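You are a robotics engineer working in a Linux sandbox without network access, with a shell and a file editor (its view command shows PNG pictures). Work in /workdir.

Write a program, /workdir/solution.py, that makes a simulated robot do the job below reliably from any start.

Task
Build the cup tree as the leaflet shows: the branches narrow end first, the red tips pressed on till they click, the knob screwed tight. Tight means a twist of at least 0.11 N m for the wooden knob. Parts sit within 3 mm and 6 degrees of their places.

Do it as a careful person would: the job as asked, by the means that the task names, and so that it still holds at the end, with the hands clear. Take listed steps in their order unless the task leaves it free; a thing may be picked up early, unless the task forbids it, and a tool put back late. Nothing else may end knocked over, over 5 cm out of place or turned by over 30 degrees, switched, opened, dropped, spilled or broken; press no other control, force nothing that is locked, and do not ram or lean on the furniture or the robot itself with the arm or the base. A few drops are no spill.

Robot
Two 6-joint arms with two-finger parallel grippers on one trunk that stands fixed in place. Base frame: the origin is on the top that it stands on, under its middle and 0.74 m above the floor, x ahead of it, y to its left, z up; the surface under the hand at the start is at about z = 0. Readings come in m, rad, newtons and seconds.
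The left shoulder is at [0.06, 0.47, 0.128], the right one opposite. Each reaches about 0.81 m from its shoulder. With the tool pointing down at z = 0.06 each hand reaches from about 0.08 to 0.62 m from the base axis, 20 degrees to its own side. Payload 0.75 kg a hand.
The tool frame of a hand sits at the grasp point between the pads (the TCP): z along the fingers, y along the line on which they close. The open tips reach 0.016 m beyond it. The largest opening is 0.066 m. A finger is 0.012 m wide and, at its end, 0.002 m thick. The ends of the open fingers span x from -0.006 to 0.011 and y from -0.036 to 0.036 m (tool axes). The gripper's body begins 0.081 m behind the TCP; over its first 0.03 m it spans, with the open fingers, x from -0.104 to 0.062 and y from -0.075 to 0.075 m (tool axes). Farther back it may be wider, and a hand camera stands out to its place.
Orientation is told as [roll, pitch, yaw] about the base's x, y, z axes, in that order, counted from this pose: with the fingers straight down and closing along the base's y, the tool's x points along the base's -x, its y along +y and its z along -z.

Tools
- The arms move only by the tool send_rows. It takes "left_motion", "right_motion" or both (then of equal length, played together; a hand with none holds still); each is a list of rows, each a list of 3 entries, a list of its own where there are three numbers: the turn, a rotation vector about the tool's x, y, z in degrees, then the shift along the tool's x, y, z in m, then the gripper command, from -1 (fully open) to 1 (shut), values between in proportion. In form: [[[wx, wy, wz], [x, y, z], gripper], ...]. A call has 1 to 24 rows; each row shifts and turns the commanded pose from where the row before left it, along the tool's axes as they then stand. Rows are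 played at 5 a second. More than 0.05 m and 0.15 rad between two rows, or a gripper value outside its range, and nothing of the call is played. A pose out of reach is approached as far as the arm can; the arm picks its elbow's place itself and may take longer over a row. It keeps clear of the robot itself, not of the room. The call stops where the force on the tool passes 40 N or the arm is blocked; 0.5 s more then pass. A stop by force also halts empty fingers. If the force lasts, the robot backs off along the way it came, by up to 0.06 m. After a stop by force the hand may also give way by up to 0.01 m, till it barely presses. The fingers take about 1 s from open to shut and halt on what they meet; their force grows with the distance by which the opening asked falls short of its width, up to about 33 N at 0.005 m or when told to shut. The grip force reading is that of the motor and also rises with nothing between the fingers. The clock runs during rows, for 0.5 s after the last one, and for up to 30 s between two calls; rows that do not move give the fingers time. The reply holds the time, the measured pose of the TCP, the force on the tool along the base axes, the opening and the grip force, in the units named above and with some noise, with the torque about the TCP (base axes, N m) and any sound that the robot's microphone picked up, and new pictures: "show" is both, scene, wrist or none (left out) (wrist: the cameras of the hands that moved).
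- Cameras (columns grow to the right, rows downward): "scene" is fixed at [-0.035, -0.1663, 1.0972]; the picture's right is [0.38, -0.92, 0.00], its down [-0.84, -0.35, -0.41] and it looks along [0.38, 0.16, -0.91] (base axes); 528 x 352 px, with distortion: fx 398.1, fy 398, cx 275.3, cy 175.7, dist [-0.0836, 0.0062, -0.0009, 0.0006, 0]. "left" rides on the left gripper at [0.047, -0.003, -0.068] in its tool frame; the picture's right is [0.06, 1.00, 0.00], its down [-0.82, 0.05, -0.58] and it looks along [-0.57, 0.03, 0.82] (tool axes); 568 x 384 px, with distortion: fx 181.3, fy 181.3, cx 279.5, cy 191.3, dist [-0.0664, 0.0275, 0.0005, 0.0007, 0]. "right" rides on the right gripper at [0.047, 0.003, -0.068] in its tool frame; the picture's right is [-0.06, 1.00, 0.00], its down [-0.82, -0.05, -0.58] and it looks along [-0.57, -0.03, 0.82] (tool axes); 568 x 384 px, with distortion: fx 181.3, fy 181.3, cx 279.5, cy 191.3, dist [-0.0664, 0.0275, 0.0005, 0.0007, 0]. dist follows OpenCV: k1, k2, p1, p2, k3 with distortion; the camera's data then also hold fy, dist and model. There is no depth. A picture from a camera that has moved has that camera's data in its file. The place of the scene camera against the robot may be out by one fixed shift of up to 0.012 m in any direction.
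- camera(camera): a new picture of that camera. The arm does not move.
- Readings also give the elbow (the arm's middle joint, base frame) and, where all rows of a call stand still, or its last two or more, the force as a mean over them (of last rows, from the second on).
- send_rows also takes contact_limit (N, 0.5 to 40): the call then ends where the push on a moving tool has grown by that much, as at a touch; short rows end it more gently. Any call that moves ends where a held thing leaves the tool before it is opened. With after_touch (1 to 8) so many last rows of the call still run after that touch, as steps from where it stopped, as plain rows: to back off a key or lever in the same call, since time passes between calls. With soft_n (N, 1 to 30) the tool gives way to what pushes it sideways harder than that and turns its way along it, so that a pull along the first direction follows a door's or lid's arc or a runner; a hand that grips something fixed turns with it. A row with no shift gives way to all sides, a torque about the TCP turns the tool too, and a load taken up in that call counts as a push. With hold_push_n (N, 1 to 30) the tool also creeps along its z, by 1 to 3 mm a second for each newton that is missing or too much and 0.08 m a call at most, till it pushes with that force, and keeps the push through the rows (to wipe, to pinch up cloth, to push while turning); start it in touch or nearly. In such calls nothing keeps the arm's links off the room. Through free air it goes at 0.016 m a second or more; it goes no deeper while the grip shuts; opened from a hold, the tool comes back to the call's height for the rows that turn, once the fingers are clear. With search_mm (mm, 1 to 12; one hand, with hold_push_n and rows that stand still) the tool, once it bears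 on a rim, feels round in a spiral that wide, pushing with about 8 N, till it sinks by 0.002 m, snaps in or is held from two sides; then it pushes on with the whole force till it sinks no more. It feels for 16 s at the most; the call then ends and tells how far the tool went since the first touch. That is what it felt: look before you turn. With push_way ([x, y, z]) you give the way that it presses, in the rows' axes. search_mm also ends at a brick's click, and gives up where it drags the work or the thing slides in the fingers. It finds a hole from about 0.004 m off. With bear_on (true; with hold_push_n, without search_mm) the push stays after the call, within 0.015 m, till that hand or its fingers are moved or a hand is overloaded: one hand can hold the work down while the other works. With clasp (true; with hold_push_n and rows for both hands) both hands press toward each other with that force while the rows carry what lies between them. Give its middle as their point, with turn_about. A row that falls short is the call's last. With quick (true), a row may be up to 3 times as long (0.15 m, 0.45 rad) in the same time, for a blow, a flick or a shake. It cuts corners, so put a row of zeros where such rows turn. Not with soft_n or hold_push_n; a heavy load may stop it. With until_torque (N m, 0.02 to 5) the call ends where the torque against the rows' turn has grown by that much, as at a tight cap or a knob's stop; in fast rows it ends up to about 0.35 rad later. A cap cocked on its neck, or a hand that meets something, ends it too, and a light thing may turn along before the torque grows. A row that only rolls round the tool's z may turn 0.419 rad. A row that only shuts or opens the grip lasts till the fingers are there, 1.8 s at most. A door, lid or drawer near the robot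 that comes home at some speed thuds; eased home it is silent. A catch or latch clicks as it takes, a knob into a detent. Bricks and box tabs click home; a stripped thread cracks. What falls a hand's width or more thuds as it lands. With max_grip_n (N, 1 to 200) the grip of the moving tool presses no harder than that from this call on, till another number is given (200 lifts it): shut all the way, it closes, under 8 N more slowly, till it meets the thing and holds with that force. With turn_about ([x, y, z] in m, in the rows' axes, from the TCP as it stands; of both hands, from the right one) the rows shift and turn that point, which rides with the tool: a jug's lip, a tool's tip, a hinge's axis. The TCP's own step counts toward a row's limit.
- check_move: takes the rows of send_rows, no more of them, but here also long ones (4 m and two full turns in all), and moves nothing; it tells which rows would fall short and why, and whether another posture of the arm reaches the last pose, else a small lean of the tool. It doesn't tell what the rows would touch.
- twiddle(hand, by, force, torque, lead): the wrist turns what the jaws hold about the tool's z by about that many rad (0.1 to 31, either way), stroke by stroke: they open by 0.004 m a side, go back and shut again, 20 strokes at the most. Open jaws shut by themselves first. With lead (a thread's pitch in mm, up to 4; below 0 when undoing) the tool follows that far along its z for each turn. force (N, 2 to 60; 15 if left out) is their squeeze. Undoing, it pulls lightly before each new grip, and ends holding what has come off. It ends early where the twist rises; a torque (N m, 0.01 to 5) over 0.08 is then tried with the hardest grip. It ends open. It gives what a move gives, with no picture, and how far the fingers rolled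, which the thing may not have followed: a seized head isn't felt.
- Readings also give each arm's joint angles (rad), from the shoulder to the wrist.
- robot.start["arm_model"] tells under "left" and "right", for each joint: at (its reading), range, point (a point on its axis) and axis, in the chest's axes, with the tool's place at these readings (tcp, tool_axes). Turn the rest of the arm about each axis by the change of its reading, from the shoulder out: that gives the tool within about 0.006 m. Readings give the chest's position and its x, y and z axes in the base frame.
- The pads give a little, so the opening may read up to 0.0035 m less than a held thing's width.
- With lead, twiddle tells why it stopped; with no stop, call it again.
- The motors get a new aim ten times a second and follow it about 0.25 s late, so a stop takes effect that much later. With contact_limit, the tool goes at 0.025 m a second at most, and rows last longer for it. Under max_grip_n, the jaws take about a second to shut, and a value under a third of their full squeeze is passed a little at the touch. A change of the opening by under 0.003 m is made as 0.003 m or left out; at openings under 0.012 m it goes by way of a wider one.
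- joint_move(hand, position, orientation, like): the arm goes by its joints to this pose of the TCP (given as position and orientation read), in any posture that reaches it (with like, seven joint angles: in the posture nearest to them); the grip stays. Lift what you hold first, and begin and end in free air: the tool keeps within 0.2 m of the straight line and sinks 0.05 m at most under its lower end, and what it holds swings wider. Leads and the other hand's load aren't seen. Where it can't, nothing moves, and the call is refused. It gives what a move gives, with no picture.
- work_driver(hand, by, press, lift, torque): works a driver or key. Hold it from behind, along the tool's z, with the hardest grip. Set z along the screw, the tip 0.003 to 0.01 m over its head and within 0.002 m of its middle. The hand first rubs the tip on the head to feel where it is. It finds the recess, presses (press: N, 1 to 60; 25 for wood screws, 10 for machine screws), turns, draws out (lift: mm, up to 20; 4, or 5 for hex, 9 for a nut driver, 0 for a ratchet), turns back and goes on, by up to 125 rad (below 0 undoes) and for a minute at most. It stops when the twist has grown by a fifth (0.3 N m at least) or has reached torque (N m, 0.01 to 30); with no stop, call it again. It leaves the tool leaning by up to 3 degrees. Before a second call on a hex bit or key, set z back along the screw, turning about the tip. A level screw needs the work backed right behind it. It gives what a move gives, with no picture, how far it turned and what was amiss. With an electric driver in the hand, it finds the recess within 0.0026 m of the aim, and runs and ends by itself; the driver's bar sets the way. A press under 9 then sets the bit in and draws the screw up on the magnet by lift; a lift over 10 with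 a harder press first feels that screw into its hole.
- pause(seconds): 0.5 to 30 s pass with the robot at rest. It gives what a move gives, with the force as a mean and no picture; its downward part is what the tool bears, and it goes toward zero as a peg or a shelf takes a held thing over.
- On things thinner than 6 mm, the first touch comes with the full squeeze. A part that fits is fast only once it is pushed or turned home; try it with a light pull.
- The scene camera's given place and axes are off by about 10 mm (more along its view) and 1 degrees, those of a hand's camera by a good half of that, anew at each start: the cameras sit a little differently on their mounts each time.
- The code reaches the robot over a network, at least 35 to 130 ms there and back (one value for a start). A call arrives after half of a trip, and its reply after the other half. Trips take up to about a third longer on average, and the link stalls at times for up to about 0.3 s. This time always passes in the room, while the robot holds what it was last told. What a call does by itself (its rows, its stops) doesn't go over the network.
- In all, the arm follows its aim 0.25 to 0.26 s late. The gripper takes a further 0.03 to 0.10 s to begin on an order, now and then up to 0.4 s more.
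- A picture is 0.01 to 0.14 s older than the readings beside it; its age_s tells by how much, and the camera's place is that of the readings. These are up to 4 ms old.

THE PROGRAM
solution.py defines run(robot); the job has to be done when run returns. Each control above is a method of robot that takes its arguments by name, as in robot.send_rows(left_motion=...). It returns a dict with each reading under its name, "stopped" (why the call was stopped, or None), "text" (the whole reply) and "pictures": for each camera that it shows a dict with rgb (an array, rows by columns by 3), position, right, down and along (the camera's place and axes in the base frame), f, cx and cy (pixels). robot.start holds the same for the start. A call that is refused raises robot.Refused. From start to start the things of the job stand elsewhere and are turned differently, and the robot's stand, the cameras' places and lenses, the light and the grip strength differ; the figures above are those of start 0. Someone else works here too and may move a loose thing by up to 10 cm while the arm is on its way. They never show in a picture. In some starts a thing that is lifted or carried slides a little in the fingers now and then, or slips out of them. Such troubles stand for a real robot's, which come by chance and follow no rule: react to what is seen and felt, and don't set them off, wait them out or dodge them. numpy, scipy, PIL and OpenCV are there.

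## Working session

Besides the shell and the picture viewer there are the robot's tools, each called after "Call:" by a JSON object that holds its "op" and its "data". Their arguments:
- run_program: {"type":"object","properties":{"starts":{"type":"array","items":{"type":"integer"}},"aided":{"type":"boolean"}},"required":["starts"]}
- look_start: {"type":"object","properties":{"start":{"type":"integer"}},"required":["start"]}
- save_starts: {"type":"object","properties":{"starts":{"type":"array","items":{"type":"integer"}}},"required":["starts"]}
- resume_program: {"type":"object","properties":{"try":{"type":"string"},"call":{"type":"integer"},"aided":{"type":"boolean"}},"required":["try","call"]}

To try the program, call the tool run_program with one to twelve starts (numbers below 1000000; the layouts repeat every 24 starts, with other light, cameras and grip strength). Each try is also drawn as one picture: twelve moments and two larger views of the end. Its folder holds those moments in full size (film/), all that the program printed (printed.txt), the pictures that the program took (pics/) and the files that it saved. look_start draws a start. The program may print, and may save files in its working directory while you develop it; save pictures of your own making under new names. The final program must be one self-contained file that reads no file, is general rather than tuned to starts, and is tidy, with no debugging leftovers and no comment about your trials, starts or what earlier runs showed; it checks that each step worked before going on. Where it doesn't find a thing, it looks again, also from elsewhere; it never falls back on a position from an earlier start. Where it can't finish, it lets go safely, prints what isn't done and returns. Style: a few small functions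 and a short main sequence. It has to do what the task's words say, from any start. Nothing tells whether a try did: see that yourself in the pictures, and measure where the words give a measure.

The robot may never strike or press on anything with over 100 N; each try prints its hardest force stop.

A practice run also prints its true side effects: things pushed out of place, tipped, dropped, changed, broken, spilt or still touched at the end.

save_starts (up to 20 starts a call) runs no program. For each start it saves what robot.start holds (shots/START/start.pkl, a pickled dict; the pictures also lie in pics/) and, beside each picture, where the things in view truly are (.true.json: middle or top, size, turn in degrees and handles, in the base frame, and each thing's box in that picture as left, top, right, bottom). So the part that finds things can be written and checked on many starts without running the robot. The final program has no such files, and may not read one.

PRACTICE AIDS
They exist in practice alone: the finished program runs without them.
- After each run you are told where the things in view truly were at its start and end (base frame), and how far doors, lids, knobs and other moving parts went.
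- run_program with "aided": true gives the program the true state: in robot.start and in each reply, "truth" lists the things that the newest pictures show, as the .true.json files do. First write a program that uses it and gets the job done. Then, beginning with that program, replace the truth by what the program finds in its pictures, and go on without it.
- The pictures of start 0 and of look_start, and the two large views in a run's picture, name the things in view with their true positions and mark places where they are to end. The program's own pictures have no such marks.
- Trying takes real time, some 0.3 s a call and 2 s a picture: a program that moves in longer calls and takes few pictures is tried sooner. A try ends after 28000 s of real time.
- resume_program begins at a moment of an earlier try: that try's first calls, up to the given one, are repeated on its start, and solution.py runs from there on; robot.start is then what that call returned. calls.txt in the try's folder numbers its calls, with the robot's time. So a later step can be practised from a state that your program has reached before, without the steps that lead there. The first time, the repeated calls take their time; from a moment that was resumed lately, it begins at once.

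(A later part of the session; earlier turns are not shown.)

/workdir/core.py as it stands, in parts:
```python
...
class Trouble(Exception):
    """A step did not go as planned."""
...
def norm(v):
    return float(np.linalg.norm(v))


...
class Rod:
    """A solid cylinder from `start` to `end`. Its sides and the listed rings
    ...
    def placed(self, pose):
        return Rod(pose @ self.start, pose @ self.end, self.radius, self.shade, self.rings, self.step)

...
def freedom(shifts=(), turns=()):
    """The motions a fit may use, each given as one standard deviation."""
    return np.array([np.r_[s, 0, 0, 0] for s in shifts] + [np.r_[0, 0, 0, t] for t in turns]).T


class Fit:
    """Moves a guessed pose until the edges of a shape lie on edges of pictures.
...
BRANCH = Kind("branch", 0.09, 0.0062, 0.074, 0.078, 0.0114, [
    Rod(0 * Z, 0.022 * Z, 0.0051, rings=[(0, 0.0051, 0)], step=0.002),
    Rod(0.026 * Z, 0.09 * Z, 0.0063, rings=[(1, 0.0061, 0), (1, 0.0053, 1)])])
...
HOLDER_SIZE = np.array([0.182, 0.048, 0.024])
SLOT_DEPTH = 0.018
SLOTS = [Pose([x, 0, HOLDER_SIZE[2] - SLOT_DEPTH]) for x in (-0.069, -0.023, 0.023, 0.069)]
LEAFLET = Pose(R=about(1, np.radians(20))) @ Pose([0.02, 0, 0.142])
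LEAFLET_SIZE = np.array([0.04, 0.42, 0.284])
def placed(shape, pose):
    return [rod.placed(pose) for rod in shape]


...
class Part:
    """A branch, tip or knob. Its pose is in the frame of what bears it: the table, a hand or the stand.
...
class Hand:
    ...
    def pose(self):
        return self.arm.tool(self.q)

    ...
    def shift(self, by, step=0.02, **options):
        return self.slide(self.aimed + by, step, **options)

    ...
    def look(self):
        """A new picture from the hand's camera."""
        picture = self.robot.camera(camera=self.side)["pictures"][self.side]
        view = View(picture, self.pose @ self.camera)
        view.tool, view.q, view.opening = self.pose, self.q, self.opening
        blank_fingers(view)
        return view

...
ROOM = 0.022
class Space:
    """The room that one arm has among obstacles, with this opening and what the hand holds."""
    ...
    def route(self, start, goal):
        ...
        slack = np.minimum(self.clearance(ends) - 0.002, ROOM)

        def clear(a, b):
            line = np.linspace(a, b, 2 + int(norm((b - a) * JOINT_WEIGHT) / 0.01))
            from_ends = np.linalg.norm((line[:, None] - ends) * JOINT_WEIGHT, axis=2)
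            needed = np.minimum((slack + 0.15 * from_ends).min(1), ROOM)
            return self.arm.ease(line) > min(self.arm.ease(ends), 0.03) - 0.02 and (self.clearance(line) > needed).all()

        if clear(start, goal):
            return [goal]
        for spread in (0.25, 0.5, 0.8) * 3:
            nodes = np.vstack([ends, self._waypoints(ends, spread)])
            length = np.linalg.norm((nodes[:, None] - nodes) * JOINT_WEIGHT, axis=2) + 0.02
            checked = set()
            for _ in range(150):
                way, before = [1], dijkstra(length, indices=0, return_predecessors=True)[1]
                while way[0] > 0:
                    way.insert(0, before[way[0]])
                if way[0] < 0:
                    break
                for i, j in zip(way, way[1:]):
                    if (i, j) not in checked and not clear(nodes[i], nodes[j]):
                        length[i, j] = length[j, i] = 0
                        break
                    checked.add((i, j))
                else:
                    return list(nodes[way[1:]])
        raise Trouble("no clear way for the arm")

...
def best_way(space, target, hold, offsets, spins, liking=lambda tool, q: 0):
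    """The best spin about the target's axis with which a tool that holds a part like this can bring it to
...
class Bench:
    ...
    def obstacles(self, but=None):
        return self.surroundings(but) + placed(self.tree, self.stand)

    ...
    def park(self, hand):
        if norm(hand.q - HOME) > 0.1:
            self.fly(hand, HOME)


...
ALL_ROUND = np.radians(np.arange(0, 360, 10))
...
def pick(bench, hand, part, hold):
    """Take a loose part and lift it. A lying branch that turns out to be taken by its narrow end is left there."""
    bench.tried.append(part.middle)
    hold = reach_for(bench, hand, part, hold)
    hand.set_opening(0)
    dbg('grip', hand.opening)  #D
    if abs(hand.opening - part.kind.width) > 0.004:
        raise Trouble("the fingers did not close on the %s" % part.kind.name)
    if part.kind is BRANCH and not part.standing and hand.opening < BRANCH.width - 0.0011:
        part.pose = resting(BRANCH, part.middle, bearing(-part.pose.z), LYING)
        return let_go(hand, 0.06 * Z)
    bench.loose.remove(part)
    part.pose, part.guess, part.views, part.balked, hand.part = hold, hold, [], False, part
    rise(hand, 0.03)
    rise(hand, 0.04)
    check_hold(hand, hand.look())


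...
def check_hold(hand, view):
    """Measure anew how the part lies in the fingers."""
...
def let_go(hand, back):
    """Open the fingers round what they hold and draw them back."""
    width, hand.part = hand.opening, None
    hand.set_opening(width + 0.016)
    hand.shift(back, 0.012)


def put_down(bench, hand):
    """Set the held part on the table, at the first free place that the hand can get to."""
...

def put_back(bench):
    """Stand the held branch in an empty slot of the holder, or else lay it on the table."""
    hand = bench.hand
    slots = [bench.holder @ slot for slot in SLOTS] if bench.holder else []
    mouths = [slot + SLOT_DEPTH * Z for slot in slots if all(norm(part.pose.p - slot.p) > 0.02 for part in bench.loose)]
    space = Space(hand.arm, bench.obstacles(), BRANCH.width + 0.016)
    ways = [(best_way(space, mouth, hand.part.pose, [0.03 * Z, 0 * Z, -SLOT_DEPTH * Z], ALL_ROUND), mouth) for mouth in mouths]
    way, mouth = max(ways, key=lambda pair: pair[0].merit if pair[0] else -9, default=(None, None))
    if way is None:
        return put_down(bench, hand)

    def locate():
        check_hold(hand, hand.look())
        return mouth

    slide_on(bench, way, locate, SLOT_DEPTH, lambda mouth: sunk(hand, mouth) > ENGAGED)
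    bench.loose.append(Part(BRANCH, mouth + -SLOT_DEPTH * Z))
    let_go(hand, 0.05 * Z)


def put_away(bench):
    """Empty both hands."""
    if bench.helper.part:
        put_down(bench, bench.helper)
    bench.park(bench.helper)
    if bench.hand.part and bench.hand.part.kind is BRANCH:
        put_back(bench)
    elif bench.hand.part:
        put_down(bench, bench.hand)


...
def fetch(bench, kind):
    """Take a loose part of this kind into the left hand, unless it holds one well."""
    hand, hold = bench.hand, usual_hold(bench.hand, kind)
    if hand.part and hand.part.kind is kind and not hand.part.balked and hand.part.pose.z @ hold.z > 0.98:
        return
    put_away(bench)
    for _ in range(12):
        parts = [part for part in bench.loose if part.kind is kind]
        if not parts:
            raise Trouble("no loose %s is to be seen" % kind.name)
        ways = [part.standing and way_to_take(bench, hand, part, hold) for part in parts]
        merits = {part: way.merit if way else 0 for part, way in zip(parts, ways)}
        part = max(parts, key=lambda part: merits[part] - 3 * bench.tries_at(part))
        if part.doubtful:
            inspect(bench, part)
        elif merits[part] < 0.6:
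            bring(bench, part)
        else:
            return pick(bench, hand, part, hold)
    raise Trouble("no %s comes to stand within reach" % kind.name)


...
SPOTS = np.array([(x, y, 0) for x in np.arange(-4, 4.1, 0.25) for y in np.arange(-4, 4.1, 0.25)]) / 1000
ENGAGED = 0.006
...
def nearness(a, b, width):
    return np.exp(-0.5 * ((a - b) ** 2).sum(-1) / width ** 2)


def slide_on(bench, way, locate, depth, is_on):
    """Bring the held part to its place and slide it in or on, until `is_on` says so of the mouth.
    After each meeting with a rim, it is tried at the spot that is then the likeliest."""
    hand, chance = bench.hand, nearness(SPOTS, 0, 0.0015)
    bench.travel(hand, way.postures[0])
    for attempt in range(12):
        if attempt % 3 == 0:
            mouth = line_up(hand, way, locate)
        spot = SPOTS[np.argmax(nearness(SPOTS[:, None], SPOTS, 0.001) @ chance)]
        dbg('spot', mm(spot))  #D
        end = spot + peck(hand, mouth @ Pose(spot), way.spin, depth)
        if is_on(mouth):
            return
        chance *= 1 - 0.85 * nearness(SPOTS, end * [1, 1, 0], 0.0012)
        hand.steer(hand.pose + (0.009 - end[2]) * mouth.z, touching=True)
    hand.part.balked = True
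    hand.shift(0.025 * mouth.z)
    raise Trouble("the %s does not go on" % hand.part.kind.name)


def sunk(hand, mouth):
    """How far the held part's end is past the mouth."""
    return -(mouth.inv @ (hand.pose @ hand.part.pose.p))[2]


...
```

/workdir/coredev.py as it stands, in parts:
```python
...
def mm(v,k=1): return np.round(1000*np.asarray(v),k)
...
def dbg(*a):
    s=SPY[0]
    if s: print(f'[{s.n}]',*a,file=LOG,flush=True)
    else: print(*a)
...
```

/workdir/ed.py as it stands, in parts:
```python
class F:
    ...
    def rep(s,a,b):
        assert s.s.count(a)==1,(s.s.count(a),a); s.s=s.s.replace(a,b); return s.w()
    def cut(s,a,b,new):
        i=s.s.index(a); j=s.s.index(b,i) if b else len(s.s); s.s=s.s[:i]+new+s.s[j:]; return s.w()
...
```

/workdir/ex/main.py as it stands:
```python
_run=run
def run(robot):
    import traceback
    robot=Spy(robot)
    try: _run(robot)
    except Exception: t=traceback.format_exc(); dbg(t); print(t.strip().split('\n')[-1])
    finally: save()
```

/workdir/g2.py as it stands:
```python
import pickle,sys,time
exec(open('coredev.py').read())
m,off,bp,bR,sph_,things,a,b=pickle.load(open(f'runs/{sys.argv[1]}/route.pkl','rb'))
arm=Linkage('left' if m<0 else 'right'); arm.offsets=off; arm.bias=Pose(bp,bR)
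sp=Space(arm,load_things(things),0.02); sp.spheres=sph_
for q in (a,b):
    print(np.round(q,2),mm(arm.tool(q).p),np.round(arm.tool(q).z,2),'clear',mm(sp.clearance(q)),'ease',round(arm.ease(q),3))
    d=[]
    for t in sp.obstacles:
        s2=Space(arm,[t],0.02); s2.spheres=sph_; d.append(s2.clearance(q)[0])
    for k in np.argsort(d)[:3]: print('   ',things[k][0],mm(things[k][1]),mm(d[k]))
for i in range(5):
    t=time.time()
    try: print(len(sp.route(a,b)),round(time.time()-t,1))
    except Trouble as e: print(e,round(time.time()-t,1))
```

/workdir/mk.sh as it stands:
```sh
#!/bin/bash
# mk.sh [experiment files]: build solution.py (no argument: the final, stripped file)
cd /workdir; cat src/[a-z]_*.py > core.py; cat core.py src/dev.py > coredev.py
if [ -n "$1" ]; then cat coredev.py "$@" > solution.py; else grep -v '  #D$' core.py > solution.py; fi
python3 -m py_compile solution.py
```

```bash
cd /workdir && cat ed.py && cp -r src src_bak9 && python3 - <<'EOF'
from ed import F
F('f_').rep("""        def clear(a, b):
""","""        def clear(a, b, room):
""").rep("needed = np.minimum((slack + 0.15 * from_ends).min(1), ROOM)","needed = np.minimum((slack + 0.15 * from_ends).min(1), room)"
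).rep("if clear(start, goal):","if clear(start, goal, ROOM):"
).rep("for spread in (0.25, 0.5, 0.8) * 3:","for room, spread in itertools.product((ROOM, 0.75 * ROOM, 0.6 * ROOM), (0.25, 0.5, 0.8)):"
).rep("not clear(nodes[i], nodes[j]):","not clear(nodes[i], nodes[j], room):")
F('c_').rep("""SLOT_DEPTH = 0.018
""","""SLOT_DEPTH = 0.018
SLOT_MOUTH = [Rod(-0.001 * Z, 0 * Z, 0.0057, rings=[(1, 0.0057, 1)], step=1)]
""")
F('h_').cut('def put_back(bench):','def put_away(bench):','''def see_slot(hand, mouth, sights):
    """Fit the mouth of an empty slot to a new picture and the earlier sights of it."""
    view = hand.look()
    check_hold(hand, view)
    sights.append((view, SLOT_MOUTH, placed(hand.part.rods, hand.pose)))
    fit = Fit(sights, mouth, mouth.p, freedom([0.004 * X, 0.004 * Y]), (14, 5))
    dbg('slot', round(fit.match, 2), fit.count, mm(fit.pose.p - mouth.p))  #D
    if fit.match < 0.5:
        hand.part.balks += 1
        raise Trouble("the holder is not where it was")
    return fit.pose


def put_back(bench):
    """Stand the held branch in an empty slot of the holder, or else lay it on the table."""
    hand, sights = bench.hand, []
    slots = [bench.holder @ slot for slot in SLOTS] if bench.holder and hand.part.balks < 2 else []
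    mouths = [slot + SLOT_DEPTH * Z for slot in slots if all(norm(part.pose.p - slot.p) > 0.02 for part in bench.loose)]
    space = Space(hand.arm, bench.obstacles(), BRANCH.width + 0.016)
    ways = [(best_way(space, mouth, hand.part.pose, [0.04 * Z, 0 * Z, -SLOT_DEPTH * Z], ALL_ROUND), mouth) for mouth in mouths]
    way, mouth = max(ways, key=lambda pair: pair[0].merit if pair[0] else -9, default=(None, None))
    if way is None:
        return put_down(bench, hand)
    slide_on(bench, way, lambda: see_slot(hand, mouth, sights), SLOT_DEPTH, lambda mouth: sunk(hand, mouth) > ENGAGED)
    bench.loose.append(Part(BRANCH, mouth + -SLOT_DEPTH * Z))
    let_go(hand, 0.05 * Z)


''').rep("part.pose, part.guess, part.views, part.balked, hand.part = hold, hold, [], False, part","part.pose, part.guess, part.views, part.balks, hand.part = hold, hold, [], 0, part"
).rep("not hand.part.balked and","not hand.part.balks and")
F('i_').rep("""    hand.part.balked = True
    hand.shift(0.025""","""    hand.part.balks += 1
    hand.shift(0.025""").rep("""            hand.part.balked = True
""","""            hand.part.balks += 1
""").rep("chance *= 1 - 0.85 * nearness(SPOTS, end * [1, 1, 0], 0.0012)","chance *= (1 - 0.85 * nearness(SPOTS, end * [1, 1, 0], 0.0012)) * (1 - 0.5 * nearness(SPOTS, spot, 0.001))")
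EOF
grep -n balk src/*.py ex/*.py; ./mk.sh ex/main.py; python3 g2.py 051_start165 | tail -5; cat ex/slip.py
```

```text
class F:
    def __init__(s,n): import glob; s.p=glob.glob('/workdir/src/'+n+'*')[0]; s.s=open(s.p).read()
    def rep(s,a,b):
        assert s.s.count(a)==1,(s.s.count(a),a); s.s=s.s.replace(a,b); return s.w()
    def cut(s,a,b,new):
        i=s.s.index(a); j=s.s.index(b,i) if b else len(s.s); s.s=s.s[:i]+new+s.s[j:]; return s.w()
    def w(s): open(s.p,'w').write(s.s); return s
src/h_pick.py:134:    part.pose, part.guess, part.views, part.balks, hand.part = hold, hold, [], 0, part
src/h_pick.py:218:        hand.part.balks += 1
src/h_pick.py:226:    slots = [bench.holder @ slot for slot in SLOTS] if bench.holder and hand.part.balks < 2 else []
src/h_pick.py:283:    if hand.part and hand.part.kind is kind and not hand.part.balks and hand.part.pose.z @ hold.z > 0.98:
src/i_build.py:209:    hand.part.balks += 1
src/i_build.py:245:            hand.part.balks += 1
2 6.9
3 6.9
2 7.6
3 4.9
3 6.7
# test: the whole job, with parts let fall on purpose at random moments
def _hook4():
    old=Hand.play; rng=np.random.default_rng(); st=dict(part=None,n=0,at=0,plan={'branch':rng.integers(1,5),'red tip':rng.integers(1,5),'knob':1})
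    def play(h,postures,**k):
        if h.part and h.side=='left':
            if st['part'] is not h.part:
                st.update(part=h.part,n=0); nm=h.part.kind.name; st['plan'][nm]-=1; st['at']=rng.integers(3,6) if st['plan'][nm]==0 else 0
            st['n']+=1
            if st['n']==st['at']:
                cut=rng.integers(1,len(postures)+1); part=h.part; old(h,postures[:cut],**k); h.part=None; g=h.grip
                h.set_opening(h.opening+.012); h.grip=g; h.part=part; dbg('DROPPED',part.kind.name,mm(h.pose.p,0)); old(h,[h.aim])
        return old(h,postures,**k)
    Hand.play=play
_hook4()
```

```bash
cd /workdir && cat > ex/back.py <<'EOF'
# test: each branch is put back once
_fetch=fetch; _n=[0]
def fetch(bench,kind):
    _fetch(bench,kind); _n[0]+=1
    if kind is not BRANCH: raise SystemError('end of test')
    if _n[0] in (1,2,4):
        bench.park(bench.hand); put_away(bench); dbg('PUT BACK'); _fetch(bench,kind)
EOF
./mk.sh ex/back.py ex/main.py
```

```text
(no output)
```

Call:
{"op": "run_program", "data": {"starts": [170,101,109,114]}}

```text
start 170: the program ran to its end; ended at 798 s after 456 calls; force stops 0; side effects: mt arm3 is still touched; picture: runs/052_start170/film.png
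truly, at the start (base frame, m): cup tree stand middle [0.335, 0.124, 0.106], turned -5.0 degrees; steel branch middle [0.345, 0.338, 0.051], turned -76.0 degrees; steel branch middle [0.39, 0.349, 0.051], turned -76.0 degrees; steel branch middle [0.435, 0.36, 0.051], turned -76.0 degrees; steel branch middle [0.479, 0.371, 0.051], turned -76.0 degrees; red tip cap middle [0.203, 0.226, 0.01], turned 169.0 degrees; red tip cap middle [0.332, -0.039, 0.01], turned -72.0 degrees; red tip cap middle [0.235, 0.164, 0.01], turned -87.0 degrees; red tip cap middle [0.146, 0.078, 0.01], turned 138.0 degrees; wooden knob middle [0.408, -0.009, 0.018], turned -123.0 degrees; wooden branch holder middle [0.412, 0.354, 0.012], turned 14.0 degrees; white rack base middle [0.325, -0.5, 0.02], turned -90.0 degrees; long bright tube middle [0.291, -0.23, 0.022], turned -90.0 degrees; long bright tube middle [0.322, -0.23, 0.022], turned -90.0 degrees; long bright tube middle [0.26, -0.23, 0.022], turned -90.0 degrees; long bright tube middle [0.229, -0.23, 0.022], turned -90.0 degrees
truly, at the end (base frame, m): cup tree stand middle [0.43, 0.107, 0.106], turned -8.0 degrees; steel branch middle [0.341, 0.343, 0.051], turned -43.0 degrees; steel branch middle [0.386, 0.351, 0.051], turned -64.0 degrees; steel branch middle [0.43, 0.365, 0.051], turned -69.0 degrees; steel branch middle [0.281, 0.464, 0.298], turned -59.0 degrees; red tip cap middle [0.203, 0.226, 0.01], turned 169.0 degrees; red tip cap middle [0.332, -0.039, 0.01], turned -72.0 degrees; red tip cap middle [0.235, 0.164, 0.01], turned -87.0 degrees; red tip cap middle [0.146, 0.078, 0.01], turned 138.0 degrees; wooden knob middle [0.408, -0.009, 0.018], turned -123.0 degrees; white rack base middle [0.325,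 -0.5, 0.02], turned -90.0 degrees; wooden branch holder middle [0.409, 0.356, 0.012], turned 14.0 degrees; long bright tube middle [0.291, -0.23, 0.022], turned -90.0 degrees; long bright tube middle [0.322, -0.23, 0.022], turned -90.0 degrees; long bright tube middle [0.26, -0.23, 0.022], turned -90.0 degrees; long bright tube middle [0.229, -0.23, 0.022], turned -90.0 degrees
Trouble: the stand is not where it was
Trouble: the holder is not where it was
Trouble: the holder is not where it was
Trouble: there is no place to put the branch down
Trouble: there is no place to put the branch down
Trouble: there is no place to put the branch down
Trouble: there is no place to put the branch down
Trouble: there is no place to put the branch down
Trouble: there is no place to put the branch down
Trouble: there is no place to put the branch down
Trouble: there is no place to put the branch down
Trouble: there is no place to put the branch down
Trouble: there is no place to put the branch down
Trouble: there is no place to put the branch down
Trouble: there is no place to put the branch down
Trouble: there is no place to put the branch down
Trouble: there is no place to put the branch down
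Not done: 4 of the branches not in, 4 of the red tips not pressed on, the knob not tight

start 101: the program ran to its end; ended at 475 s after 289 calls; force stops 0; side effects: mt tip0 is still touched; picture: runs/052_start101/film.png
truly, at the start (base frame, m): cup tree stand middle [0.191, 0.123, 0.106], turned 175.0 degrees; steel branch middle [0.157, 0.319, 0.051], turned -85.0 degrees; steel branch middle [0.203, 0.323, 0.051], turned -85.0 degrees; steel branch middle [0.249, 0.328, 0.051], turned -85.0 degrees; steel branch middle [0.295, 0.332, 0.051], turned -85.0 degrees; red tip cap middle [0.337, 0.015, 0.01], turned -32.0 degrees; red tip cap middle [0.164, 0.241, 0.01], turned 109.0 degrees; red tip cap middle [0.302, 0.262, 0.01], turned -39.0 degrees; red tip cap middle [0.377, 0.189, 0.01], turned -21.0 degrees; wooden knob middle [0.498, -0.004, 0.018], turned 32.0 degrees; white rack base middle [0.275, -0.5, 0.02], turned -90.0 degrees; wooden branch holder middle [0.226, 0.325, 0.012], turned 5.0 degrees; leaflet middle [0.564, 0.272, 0.133], turned -93.0 degrees; leaflet middle [0.579, -0.5, 0.133], turned -90.0 degrees; long bright tube middle [0.272, -0.23, 0.022], turned -90.0 degrees; black side rail middle [0.33, -0.24, 0.017], turned 0.0 degrees
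truly, at the end (base frame, m): cup tree stand middle [0.191, 0.129, 0.106], turned -64.0 degrees; steel branch middle [0.168, 0.173, 0.116], turned 31.0 degrees; steel branch middle [0.235, 0.151, 0.171], turned -176.0 degrees; steel branch middle [0.212, 0.084, 0.116], turned -125.0 degrees; steel branch middle [0.146, 0.106, 0.171], turned -177.0 degrees; red tip cap middle [0.336, 0.017, 0.067], turned -32.0 degrees; red tip cap middle [0.164, 0.241, 0.01], turned 109.0 degrees; red tip cap middle [0.377, 0.189, 0.01], turned -21.0 degrees; wooden knob middle [0.498, -0.004, 0.018], turned 32.0 degrees; long bright tube middle [0.272, -0.23, 0.022], turned -90.0 degrees; black side rail middle [0.33, -0.24, 0.017], turned 0.0 degrees; long bright tube middle [0.241, -0.23, 0.022], turned -90.0 degrees; long bright tube middle [0.21, -0.23, 0.022], turned -90.0 degrees; wooden tube cradle middle [0.21, -0.23, 0.011], turned -90.0 degrees; teal locking strip middle [0.382, -0.265, 0.007], turned 0.0 degrees; long bright tube middle [0.179, -0.23, 0.022], turned -90.0 degrees
SystemError: end of test

start 109: the program ran to its end; ended at 547 s after 365 calls; force stops 1, the hardest at 40 N; side effects: mt tip3 is still touched; picture: runs/052_start109/film.png
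truly, at the start (base frame, m): cup tree stand middle [0.222, -0.022, 0.106], turned 159.0 degrees; steel branch middle [0.139, 0.199, 0.051], turned -96.0 degrees; steel branch middle [0.185, 0.195, 0.051], turned -96.0 degrees; steel branch middle [0.23, 0.191, 0.051], turned -96.0 degrees; steel branch middle [0.276, 0.186, 0.051], turned -96.0 degrees; red tip cap middle [0.224, 0.098, 0.01], turned 6.0 degrees; red tip cap middle [0.398, -0.147, 0.01], turned -80.0 degrees; red tip cap middle [0.449, 0.007, 0.01], turned 152.0 degrees; red tip cap middle [0.381, 0.046, 0.01], turned 90.0 degrees; wooden knob middle [0.396, 0.144, 0.018], turned -72.0 degrees; wooden branch holder middle [0.208, 0.193, 0.012], turned -6.0 degrees; long bright tube middle [0.272, -0.28, 0.022], turned -90.0 degrees; black side rail middle [0.33, -0.29, 0.017], turned 0.0 degrees; long bright tube middle [0.241, -0.28, 0.022], turned -90.0 degrees; leaflet middle [0.561, 0.249, 0.133], turned -90.0 degrees; long bright tube middle [0.21, -0.28, 0.022], turned -90.0 degrees
truly, at the end (base frame, m): cup tree stand middle [0.169, 0.012, 0.106], turned -143.0 degrees; steel branch middle [0.139, 0.052, 0.171], turned 93.0 degrees; steel branch middle [0.198, -0.028, 0.171], turned 16.0 degrees; steel branch middle [0.129, -0.018, 0.116], turned 165.0 degrees; steel branch middle [0.209, 0.041, 0.116], turned 106.0 degrees; red tip cap middle [0.398, -0.147, 0.01], turned -80.0 degrees; red tip cap middle [0.449, 0.007, 0.01], turned 152.0 degrees; red tip cap middle [0.378, 0.051, 0.067], turned 90.0 degrees; wooden knob middle [0.396, 0.144, 0.018], turned -72.0 degrees; wooden branch holder middle [0.203, 0.207, 0.012], turned -6.0 degrees; leaflet middle [0.561, 0.249, 0.133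], turned -90.0 degrees; white rack base middle [0.275, -0.55, 0.02], turned -90.0 degrees; black side rail middle [0.33, -0.29, 0.017], turned 0.0 degrees; long bright tube middle [0.272, -0.28, 0.022], turned -90.0 degrees; long bright tube middle [0.241, -0.28, 0.022], turned -90.0 degrees; teal locking strip middle [0.382, -0.315, 0.007], turned 0.0 degrees
Trouble: the holder is not where it was
SystemError: end of test

start 114: the program ran to its end; ended at 473 s after 310 calls; force stops 0; side effects: mt tip1 is still touched; picture: runs/052_start114/film.png
truly, at the start (base frame, m): cup tree stand middle [0.396, 0.23, 0.106], turned -88.0 degrees; steel branch middle [0.258, 0.374, 0.051], turned -88.0 degrees; steel branch middle [0.304, 0.376, 0.051], turned -88.0 degrees; steel branch middle [0.35, 0.378, 0.051], turned -88.0 degrees; steel branch middle [0.396, 0.38, 0.051], turned -88.0 degrees; red tip cap middle [0.23, 0.136, 0.01], turned 81.0 degrees; red tip cap middle [0.322, -0.05, 0.01], turned -140.0 degrees; red tip cap middle [0.221, 0.212, 0.01], turned -94.0 degrees; red tip cap middle [0.438, 0.062, 0.01], turned -89.0 degrees; wooden knob middle [0.391, 0.108, 0.018], turned -10.0 degrees; white rack base middle [0.325, -0.5, 0.02], turned -90.0 degrees; wooden branch holder middle [0.327, 0.377, 0.012], turned 2.0 degrees; long bright tube middle [0.291, -0.23, 0.022], turned -90.0 degrees; long bright tube middle [0.322, -0.23, 0.022], turned -90.0 degrees; long bright tube middle [0.26, -0.23, 0.022], turned -90.0 degrees; long bright tube middle [0.229, -0.23, 0.022], turned -90.0 degrees
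truly, at the end (base frame, m): cup tree stand middle [0.398, 0.232, 0.106], turned -14.0 degrees; steel branch middle [0.41, 0.28, 0.171], turned 29.0 degrees; red tip cap middle [0.23, 0.136, 0.01], turned 81.0 degrees; red tip cap middle [0.325, -0.051, 0.071], turned -139.0 degrees; red tip cap middle [0.221, 0.212, 0.01], turned -94.0 degrees; red tip cap middle [0.438, 0.062, 0.01], turned -89.0 degrees; wooden knob middle [0.391, 0.108, 0.018], turned -10.0 degrees; long bright tube middle [0.322, -0.23, 0.022], turned -90.0 degrees; long bright tube middle [0.291, -0.23, 0.022], turned -90.0 degrees; long bright tube middle [0.26, -0.23, 0.022], turned -90.0 degrees; wooden tube cradle middle [0.26, -0.23, 0.011], turned -90.0 degrees; black side rail middle [0.38, -0.24, 0.017], turned 0.0 degrees; long bright tube middle [0.229, -0.23, 0.022], turned -90.0 degrees; long bright tube middle [0.198, -0.23, 0.022], turned -90.0 degrees; teal locking strip middle [0.432, -0.265, 0.007], turned 0.0 degrees; orange locking strip middle [0.482, -0.265, 0.007], turned 0.0 degrees
SystemError: end of test
```

```bash
cd /workdir && for d in runs/052*; do echo == $d; grep -e slot -e Trouble -e 'PUT BACK' -e peck -e '\] found' -e NOTE $d/dbg.txt | cut -c1-200 | head -40; done
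```

```text
== runs/052_start101
[23] found [('bra', 0.199, 0.32), ('bra', 0.245, 0.323), ('bra', 0.152, 0.317), ('bra', 0.29, 0.326), ('red', 0.157, 0.238), ('red', 0.37, 0.183), ('red', 0.296, 0.257), ('red', 0.326, 0.008), ('kno',
[36] slot 0.9 16 [-3.8  0.7  0. ]
[38] slot 0.79 24 [-3.8  0.5  0. ]
[50] peck [  0.9  -1.7 -17.1]
[52] PUT BACK
[82] peck [ -0.9   0.1 -21.3]
[102] slot 0.9 16 [-4.1  2.   0. ]
[105] slot 0.78 26 [-4.1  1.9  0. ]
[119] peck [  0.7  -0.2 -16.7]
[121] PUT BACK
[155] peck [ -2.2  -1.  -20.7]
[188] peck [  0.1   0.8 -21.2]
[220] slot 0.9 16 [-6.6  2.5  0. ]
[222] slot 0.87 24 [-6.6  2.1  0. ]
[234] peck [  0.3  -0.4 -16.6]
[236] PUT BACK
[270] peck [ -1.2   0.3 -20.6]
== runs/052_start109
[23] found [('bra', 0.148, 0.202), ('bra', 0.287, 0.191), ('bra', 0.194, 0.198), ('bra', 0.24, 0.195), ('red', 0.235, 0.101), ('red', 0.393, 0.052), ('red', 0.462, 0.015), ('red', 0.414, -0.141), ('kn
[35]    NOTE send_rows ['stopped in row 5 (left hand): the force on the tool passed its limit at 40 N (the readings are from after the stop); the commanded pose is now the measured one']
[67] slot 0.9 16 [-3.8  2.7  0. ]
[69] slot 0.89 25 [-3.6  2.8  0. ]
[82] peck [  0.5  -0.3 -17.4]
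[84] PUT BACK
[119] peck [ -1.6   0.8 -21. ]
[153] slot 0.9 16 [-3.1  8.6  0. ]
[156] slot 0.87 24 [-3.2  8.3  0. ]
[168] peck [  1.    0.1 -16.9]
[170] PUT BACK
[199] peck [ -1.3  -0.3 -21. ]
[235] peck [  1.9  -0.9 -20.6]
[271] slot 0.32 16 [-4.4 -3.9  0. ]
[271] Trouble: the holder is not where it was
[297] found [('red', 0.235, 0.102), ('red', 0.393, 0.053), ('red', 0.462, 0.016), ('red', 0.413, -0.14), ('kno', 0.406, 0.152)] [[0.48, 0.25], [0.51, -0.55]]
[299] slot 0.9 16 [1.7 0.2 0. ]
[301] slot 0.9 22 [1.8 0.2 0. ]
[314] peck [  2.5  -1.5 -16.5]
[349] peck [ -0.4   0.5 -20.6]
== runs/052_start114
[23] found [('bra', 0.299, 0.378), ('bra', 0.346, 0.38), ('bra', 0.253, 0.376), ('bra', 0.391, 0.382), ('red', 0.217, 0.213), ('red', 0.227, 0.137), ('red', 0.434, 0.065), ('red', 0.319, -0.048), ('kn
[41] slot 0.9 16 [1.5 1.3 0. ]
[45] slot 0.82 25 [1.5 1.3 0. ]
[60] peck [  1.3  -0.7 -17.2]
[62] PUT BACK
[95] peck [ -0.6  -0.5 -22.3]
[114] slot 0.9 16 [-1.6  1.8  0. ]
[116] slot 0.76 24 [-1.6  1.8  0. ]
[130] peck [  0.5   0.8 -16.6]
[132] PUT BACK
[165] peck [ -0.8  -1.1 -21.3]
[196] peck [ -0.8  -0.2 -21.7]
[232] slot 0.9 16 [-9.7  4.1  0. ]
[234] slot 0.9 26 [-9.4  4.1  0. ]
[249] peck [  1.4  -0.1 -17.3]
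[251] PUT BACK
[290] peck [ -0.9  -0.1 -20.8]
== runs/052_start170
[23] found [('bra', 0.347, 0.332), ('bra', 0.436, 0.352), ('bra', 0.392, 0.342), ('bra', 0.481, 0.363), ('red', 0.234, 0.159), ('red', 0.202, 0.222), ('red', 0.144, 0.074), ('red', 0.329, -0.046), ('k
[37] slot 0.9 16 [-4.   7.1  0. ]
[39] slot 0.89 25 [-4.3  7.1  0. ]
[54] peck [  0.9  -1.4 -17.1]
[56] PUT BACK
[72] Trouble: the stand is not where it was
[97] found [('bra', 0.432, 0.353), ('bra', 0.343, 0.332), ('red', 0.234, 0.159), ('red', 0.203, 0.222), ('red', 0.144, 0.074), ('red', 0.329, -0.046), ('kno', 0.404, -0.017), ('bra', -0.057, 0.532)] [
[99] slot 0.67 13 [4.6 3.9 0. ]
[102] slot 0.29 23 [-1.3 -1.9  0. ]
[102] Trouble: the holder is not where it was
[130] found [('bra', 0.343, 0.332), ('bra', 0.432, 0.354), ('red', 0.202, 0.221), ('red', 0.234, 0.159), ('red', 0.144, 0.074), ('red', 0.329, -0.047), ('kno', 0.404, -0.017)] [[0.53, 0.16], [0.53, -0
[134] found [('bra', 0.432, 0.354), ('bra', 0.343, 0.332), ('red', 0.202, 0.221), ('red', 0.234, 0.159), ('red', 0.144, 0.074), ('red', 0.329, -0.047), ('kno', 0.404, -0.017)] [[0.53, 0.16], [0.53, -0
[136] slot 0.57 16 [-1.1  2.7  0. ]
[138] slot 0.45 23 [-1.2  2.7  0. ]
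[138] Trouble: the holder is not where it was
[164] found [('bra', 0.388, 0.345), ('bra', 0.433, 0.359), ('red', 0.203, 0.221), ('red', 0.234, 0.159), ('red', 0.144, 0.073), ('red', 0.329, -0.046), ('kno', 0.404, -0.017)] [[0.53, -0.52], [0.53, 0
[164] Trouble: there is no place to put the branch down
[186] found [('bra', 0.388, 0.344), ('bra', 0.433, 0.36), ('red', 0.202, 0.222), ('red', 0.233, 0.159), ('red', 0.143, 0.074), ('red', 0.329, -0.046), ('kno', 0.404, -0.016)] [[0.53, 0.16], [0.53, -0.
[186] Trouble: there is no place to put the branch down
[208] found [('bra', 0.387, 0.345), ('bra', 0.342, 0.34), ('red', 0.233, 0.159), ('red', 0.144, 0.073), ('red', 0.329, -0.046), ('kno', 0.404, -0.016)] [[0.53, -0.52], [0.53, 0.16]]
[216] found [('bra', 0.388, 0.344), ('bra', 0.432, 0.36), ('red', 0.233, 0.159), ('red', 0.144, 0.074), ('red', 0.329, -0.046), ('red', 0.202, 0.222), ('kno', 0.404, -0.017)] [[0.53, -0.52], [0.53, 0.
[216] Trouble: there is no place to put the branch down
[236] found [('bra', 0.387, 0.345), ('bra', 0.345, 0.341), ('red', 0.234, 0.159), ('red', 0.203, 0.221), ('red', 0.144, 0.073), ('red', 0.329, -0.046), ('kno', 0.404, -0.016)] [[0.53, -0.52], [0.53, 0
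[240] found [('bra', 0.387, 0.345), ('bra', 0.344, 0.341), ('red', 0.234, 0.159), ('red', 0.202, 0.221), ('red', 0.144, 0.073), ('red', 0.329, -0.046), ('kno', 0.404, -0.016)] [[0.53, -0.52], [0.53, 0
[240] Trouble: there is no place to put the branch down
[260] found [('bra', 0.388, 0.344), ('red', 0.202, 0.221), ('red', 0.233, 0.159), ('red', 0.144, 0.073), ('red', 0.329, -0.046), ('kno', 0.404, -0.017)] [[0.53, -0.52], [0.53, 0.16]]
[260] Trouble: there is no place to put the branch down
[280] found [('bra', 0.388, 0.344), ('bra', 0.434, 0.359), ('red', 0.234, 0.159), ('red', 0.144, 0.073), ('red', 0.203, 0.221), ('red', 0.329, -0.047), ('kno', 0.404, -0.017)] [[0.53, -0.52], [0.53, 0
[280] Trouble: there is no place to put the branch down
[302] found [('bra', 0.387, 0.344), ('bra', 0.345, 0.34), ('red', 0.233, 0.159), ('red', 0.328, -0.047), ('red', 0.143, 0.074), ('red', 0.202, 0.221), ('kno', 0.404, -0.017)] [[0.53, 0.16], [0.53, -0.
[308] found [('bra', 0.388, 0.344), ('bra', 0.434, 0.359), ('red', 0.202, 0.221), ('red', 0.233, 0.159), ('red', 0.143, 0.074), ('red', 0.328, -0.047), ('kno', 0.404, -0.017)] [[0.53, 0.16], [0.53, -0
[308] Trouble: there is no place to put the branch down
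[328] found [('bra', 0.387, 0.344), ('bra', 0.433, 0.36), ('red', 0.203, 0.221), ('red', 0.234, 0.159), ('red', 0.329, -0.047), ('red', 0.144, 0.074), ('kno', 0.404, -0.017)] [[0.53, -0.52], [0.53, 0.
[328] Trouble: there is no place to put the branch down
[350] found [('bra', 0.388, 0.344), ('bra', 0.432, 0.36), ('red', 0.233, 0.159), ('red', 0.202, 0.222), ('red', 0.143, 0.073), ('red', 0.329, -0.046), ('kno', 0.404, -0.016)] [[0.53, 0.16], [0.53, -0.
[350] Trouble: there is no place to put the branch down
[372] found [('bra', 0.388, 0.344), ('bra', 0.345, 0.34), ('bra', 0.428, 0.357), ('red', 0.233, 0.16), ('red', 0.202, 0.221), ('red', 0.143, 0.073), ('red', 0.328, -0.046), ('kno', 0.404, -0.017)] [[0
[378] found [('bra', 0.388, 0.344), ('bra', 0.433, 0.359), ('bra', 0.345, 0.341), ('red', 0.233, 0.16), ('red', 0.144, 0.074), ('red', 0.202, 0.222), ('red', 0.328, -0.046), ('kno', 0.404, -0.017), ('
[378] Trouble: there is no place to put the branch down
[398] found [('bra', 0.388, 0.345), ('bra', 0.433, 0.36), ('bra', 0.347, 0.338), ('red', 0.233, 0.159), ('red', 0.202, 0.222), ('red', 0.144, 0.074), ('red', 0.328, -0.046), ('kno', 0.404, -0.016)] [[
```

```bash
cd /workdir && grep -v feed runs/052_start109/dbg.txt | head -32 | cut -c1-200; grep -e '\] branches' -e '\] bars' runs/052_start170/dbg.txt | head -12 | cut -c1-200; cat d2.py; python3 d2.py 052_start109 30 40
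```

```text
[23] calibrated 10 [  0.   2.   4. -45. -41.  14.] [235.3 -18.1   0. ] 159.5
[23] branches [0.62, 0.62, 0.62, 0.6]
[23] found [('bra', 0.148, 0.202), ('bra', 0.287, 0.191), ('bra', 0.194, 0.198), ('bra', 0.24, 0.195), ('red', 0.235, 0.101), ('red', 0.393, 0.052), ('red', 0.462, 0.015), ('red', 0.414, -0.141), ('kn
[26] stand 0.71 471 [-0.5  0.2  0.4] [0.  0.1 0.6]
[34] lifted 2.4 [ -8.3  23.2 -20.1] 0.0216 angle 0.0 shift [-60.  25.   0.] [1.23 0.68 0.56 0.04 1.94 0.  ]
[35]    NOTE send_rows ['stopped in row 5 (left hand): the force on the tool passed its limit at 40 N (the readings are from after the stop); the commanded pose is now the measured one']
[38] expect [224.5 -12.    0. ] 161.1
[39] locate 0.71 [225.1  -8.4   0. ] 162.1
[42] stand 0.72 446 [0.3 0.1 0.9] [0.  0.  0.2]
[47] lifted 0.0 [ -6.3  21.9 -18.4] 0.0213 angle -2.6 shift [-49.8  15.3   0. ] [ 1.24  0.56  0.8   0.05  1.82 -0.14]
[52] expect [174.7   5.1   0. ] 159.9
[53] locate 0.71 [175.3   2.3   0. ] 157.9
[53] handy {3: 2.44}
[57] see branch 0.63 102 [ 0.1 -2.2 -0.9]
[59] see branch 0.62 104 [ 0.4 -1.1 -0.7]
[60] reached [0.5 0.4 0.4] spin 320.0 3.04
[61] grip 0.011
[64] hold 0.74 0.74 0.74 1 [28.5 -0.1 76. ] [-0.  -0.  -0.1] 19.5
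[67] hold 0.72 0.72 0.74 2 [28.5 -0.2 75.8] [-0.  -0.  -0.3] 19.2
[67] slot 0.9 16 [-3.8  2.7  0. ]
[69] hold 0.7 0.7 0.72 3 [28.6 -0.2 75.6] [ 0.2 -0.2 -0.3] 19.2
[69] slot 0.89 25 [-3.6  2.8  0. ]
[69] spot [0. 0. 0.]
[74] crept [-0.3  0.2  2.1]
[82] peck [  0.5  -0.3 -17.4]
[84] PUT BACK
[88] see branch 0.68 102 [-1.  -2.3 -1.2]
[90] see branch 0.67 104 [-0.5  0.8  0.4]
[96] reached [ 0.4  1.7 -0.6] spin 300.0 3.03
[97] grip 0.0112
[100] hold 0.67 0.74 0.73 1 [26.9 -0.2 73.9] [0.  0.  0.1] 21.0
[102] hold 0.8 0.81 0.77 2 [27.2 -0.3 73.5] [ 0.2 -0.  -0.4] 20.9
[23] branches [0.61, 0.6, 0.59, 0.59]
[97] branches [0.65, 0.62, 0.57, 0.27]
[97] bars [([0.446, 0.146], 0.36), ([0.428, 0.056], 0.32), ([0.035, 0.452], 0.27), ([0.083, 0.488], 0.21), ([0.476, 0.092], 0.2), ([-0.013, 0.548], 0.16)] [0.52, 0.36, 0.36, 0.34, 0.32, 0.3]
[130] branches [0.63, 0.62, 0.57, 0.28]
[130] bars [([0.446, 0.146], 0.36), ([0.428, 0.053], 0.28), ([0.476, 0.089], 0.25)] [0.33, 0.33, 0.31]
[134] branches [0.64, 0.63, 0.57, 0.31]
[134] bars [([0.446, 0.146], 0.36), ([0.074, 0.437], 0.35), ([-0.004, 0.542], 0.33), ([0.428, 0.053], 0.28), ([0.476, 0.089], 0.25)] [0.33, 0.33, 0.31, 0.29, 0.23]
[164] branches [0.6, 0.45, 0.43, 0.28]
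[186] branches [0.59, 0.51, 0.45, 0.26]
[208] branches [0.56, 0.5, 0.48, 0.21]
[208] bars [([0.446, 0.146], 0.33), ([0.431, 0.053], 0.3), ([0.479, 0.089], 0.23)] [0.33, 0.33, 0.32]
[216] branches [0.58, 0.48, 0.48, 0.27]
import pickle,sys,glob,numpy as np
from coredev import *
d=glob.glob(f'runs/{sys.argv[1]}*')[0]
M=pickle.load(open(d+'/moves.pkl','rb')); 
T={int(l.split()[0]):float(l.split()[1]) for l in open(d+'/calls.txt') if l[0].isdigit()}
a,b=T[int(sys.argv[2])],T[int(sys.argv[3])]
for s,t,aim,q,f,ok,k in M:
    L=Linkage(s)
    if a-.1<=t<=b+.1 or (len(sys.argv)>4 and not ok): e,w,p,R=L.links(q); print(round(t,1),s[0],'tcp',mm(p,0),'lag',mm(L.tool(aim).p-p,0),'z',np.round(R[:,2],2),'el',mm(e,0),'wr',mm(w,0),np.round(f[:3],0),ok,k)
44.0 l tcp [225. -14. 198.] lag [-2.  0.  6.] z [-0.05  0.02 -1.  ] el [136. 259. 336.] wr [235. -18. 398.] [-2.  5. -2.] True {}
44.7 l tcp [224. -12. 200.] lag [-2. -1. 10.] z [-0.06  0.03 -1.  ] el [137. 256. 333.] wr [235. -19. 400.] [ -7.  22. -19.] True {}
45.5 l tcp [224. -13. 207.] lag [-2. -1. 10.] z [-0.06  0.03 -1.  ] el [137. 254. 330.] wr [235. -19. 406.] [ -8.  23. -19.] True {}
46.2 l tcp [224. -13. 212.] lag [-1. -1. 11.] z [-0.06  0.03 -1.  ] el [138. 251. 327.] wr [235. -20. 411.] [ -9.  23. -19.] True {}
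47.0 l tcp [224. -13. 219.] lag [-2. -0. 10.] z [-0.06  0.03 -1.  ] el [139. 248. 323.] wr [235. -20. 418.] [ -8.  23. -20.] True {}
48.5 l tcp [214.  -8. 198.] lag [0. 0. 0.] z [-0.07  0.07 -1.  ] el [133. 256. 334.] wr [228. -21. 397.] [ -6.  20. -10.] False {}
49.5 l tcp [215.  -9. 200.] lag [-1.  1.  6.] z [-0.07  0.08 -0.99] el [135. 251. 328.] wr [229. -25. 398.] [ -9.  22. -18.] True {}
50.5 l tcp [215.  -9. 201.] lag [-1.  1.  4.] z [-0.07  0.08 -0.99] el [135. 250. 327.] wr [229. -25. 399.] [ 0.  2. -3.] True {}
51.6 l tcp [216.  -7. 240.] lag [-2.  0. -4.] z [-0.06  0.06 -1.  ] el [140. 237. 309.] wr [228. -19. 439.] [-4. 15. -6.] True {}
53.0 l tcp [216.  -7. 239.] lag [-2.  0. -4.] z [-0.06  0.06 -1.  ] el [140. 236. 308.] wr [229. -19. 438.] [-3.  7. -3.] True {}
```

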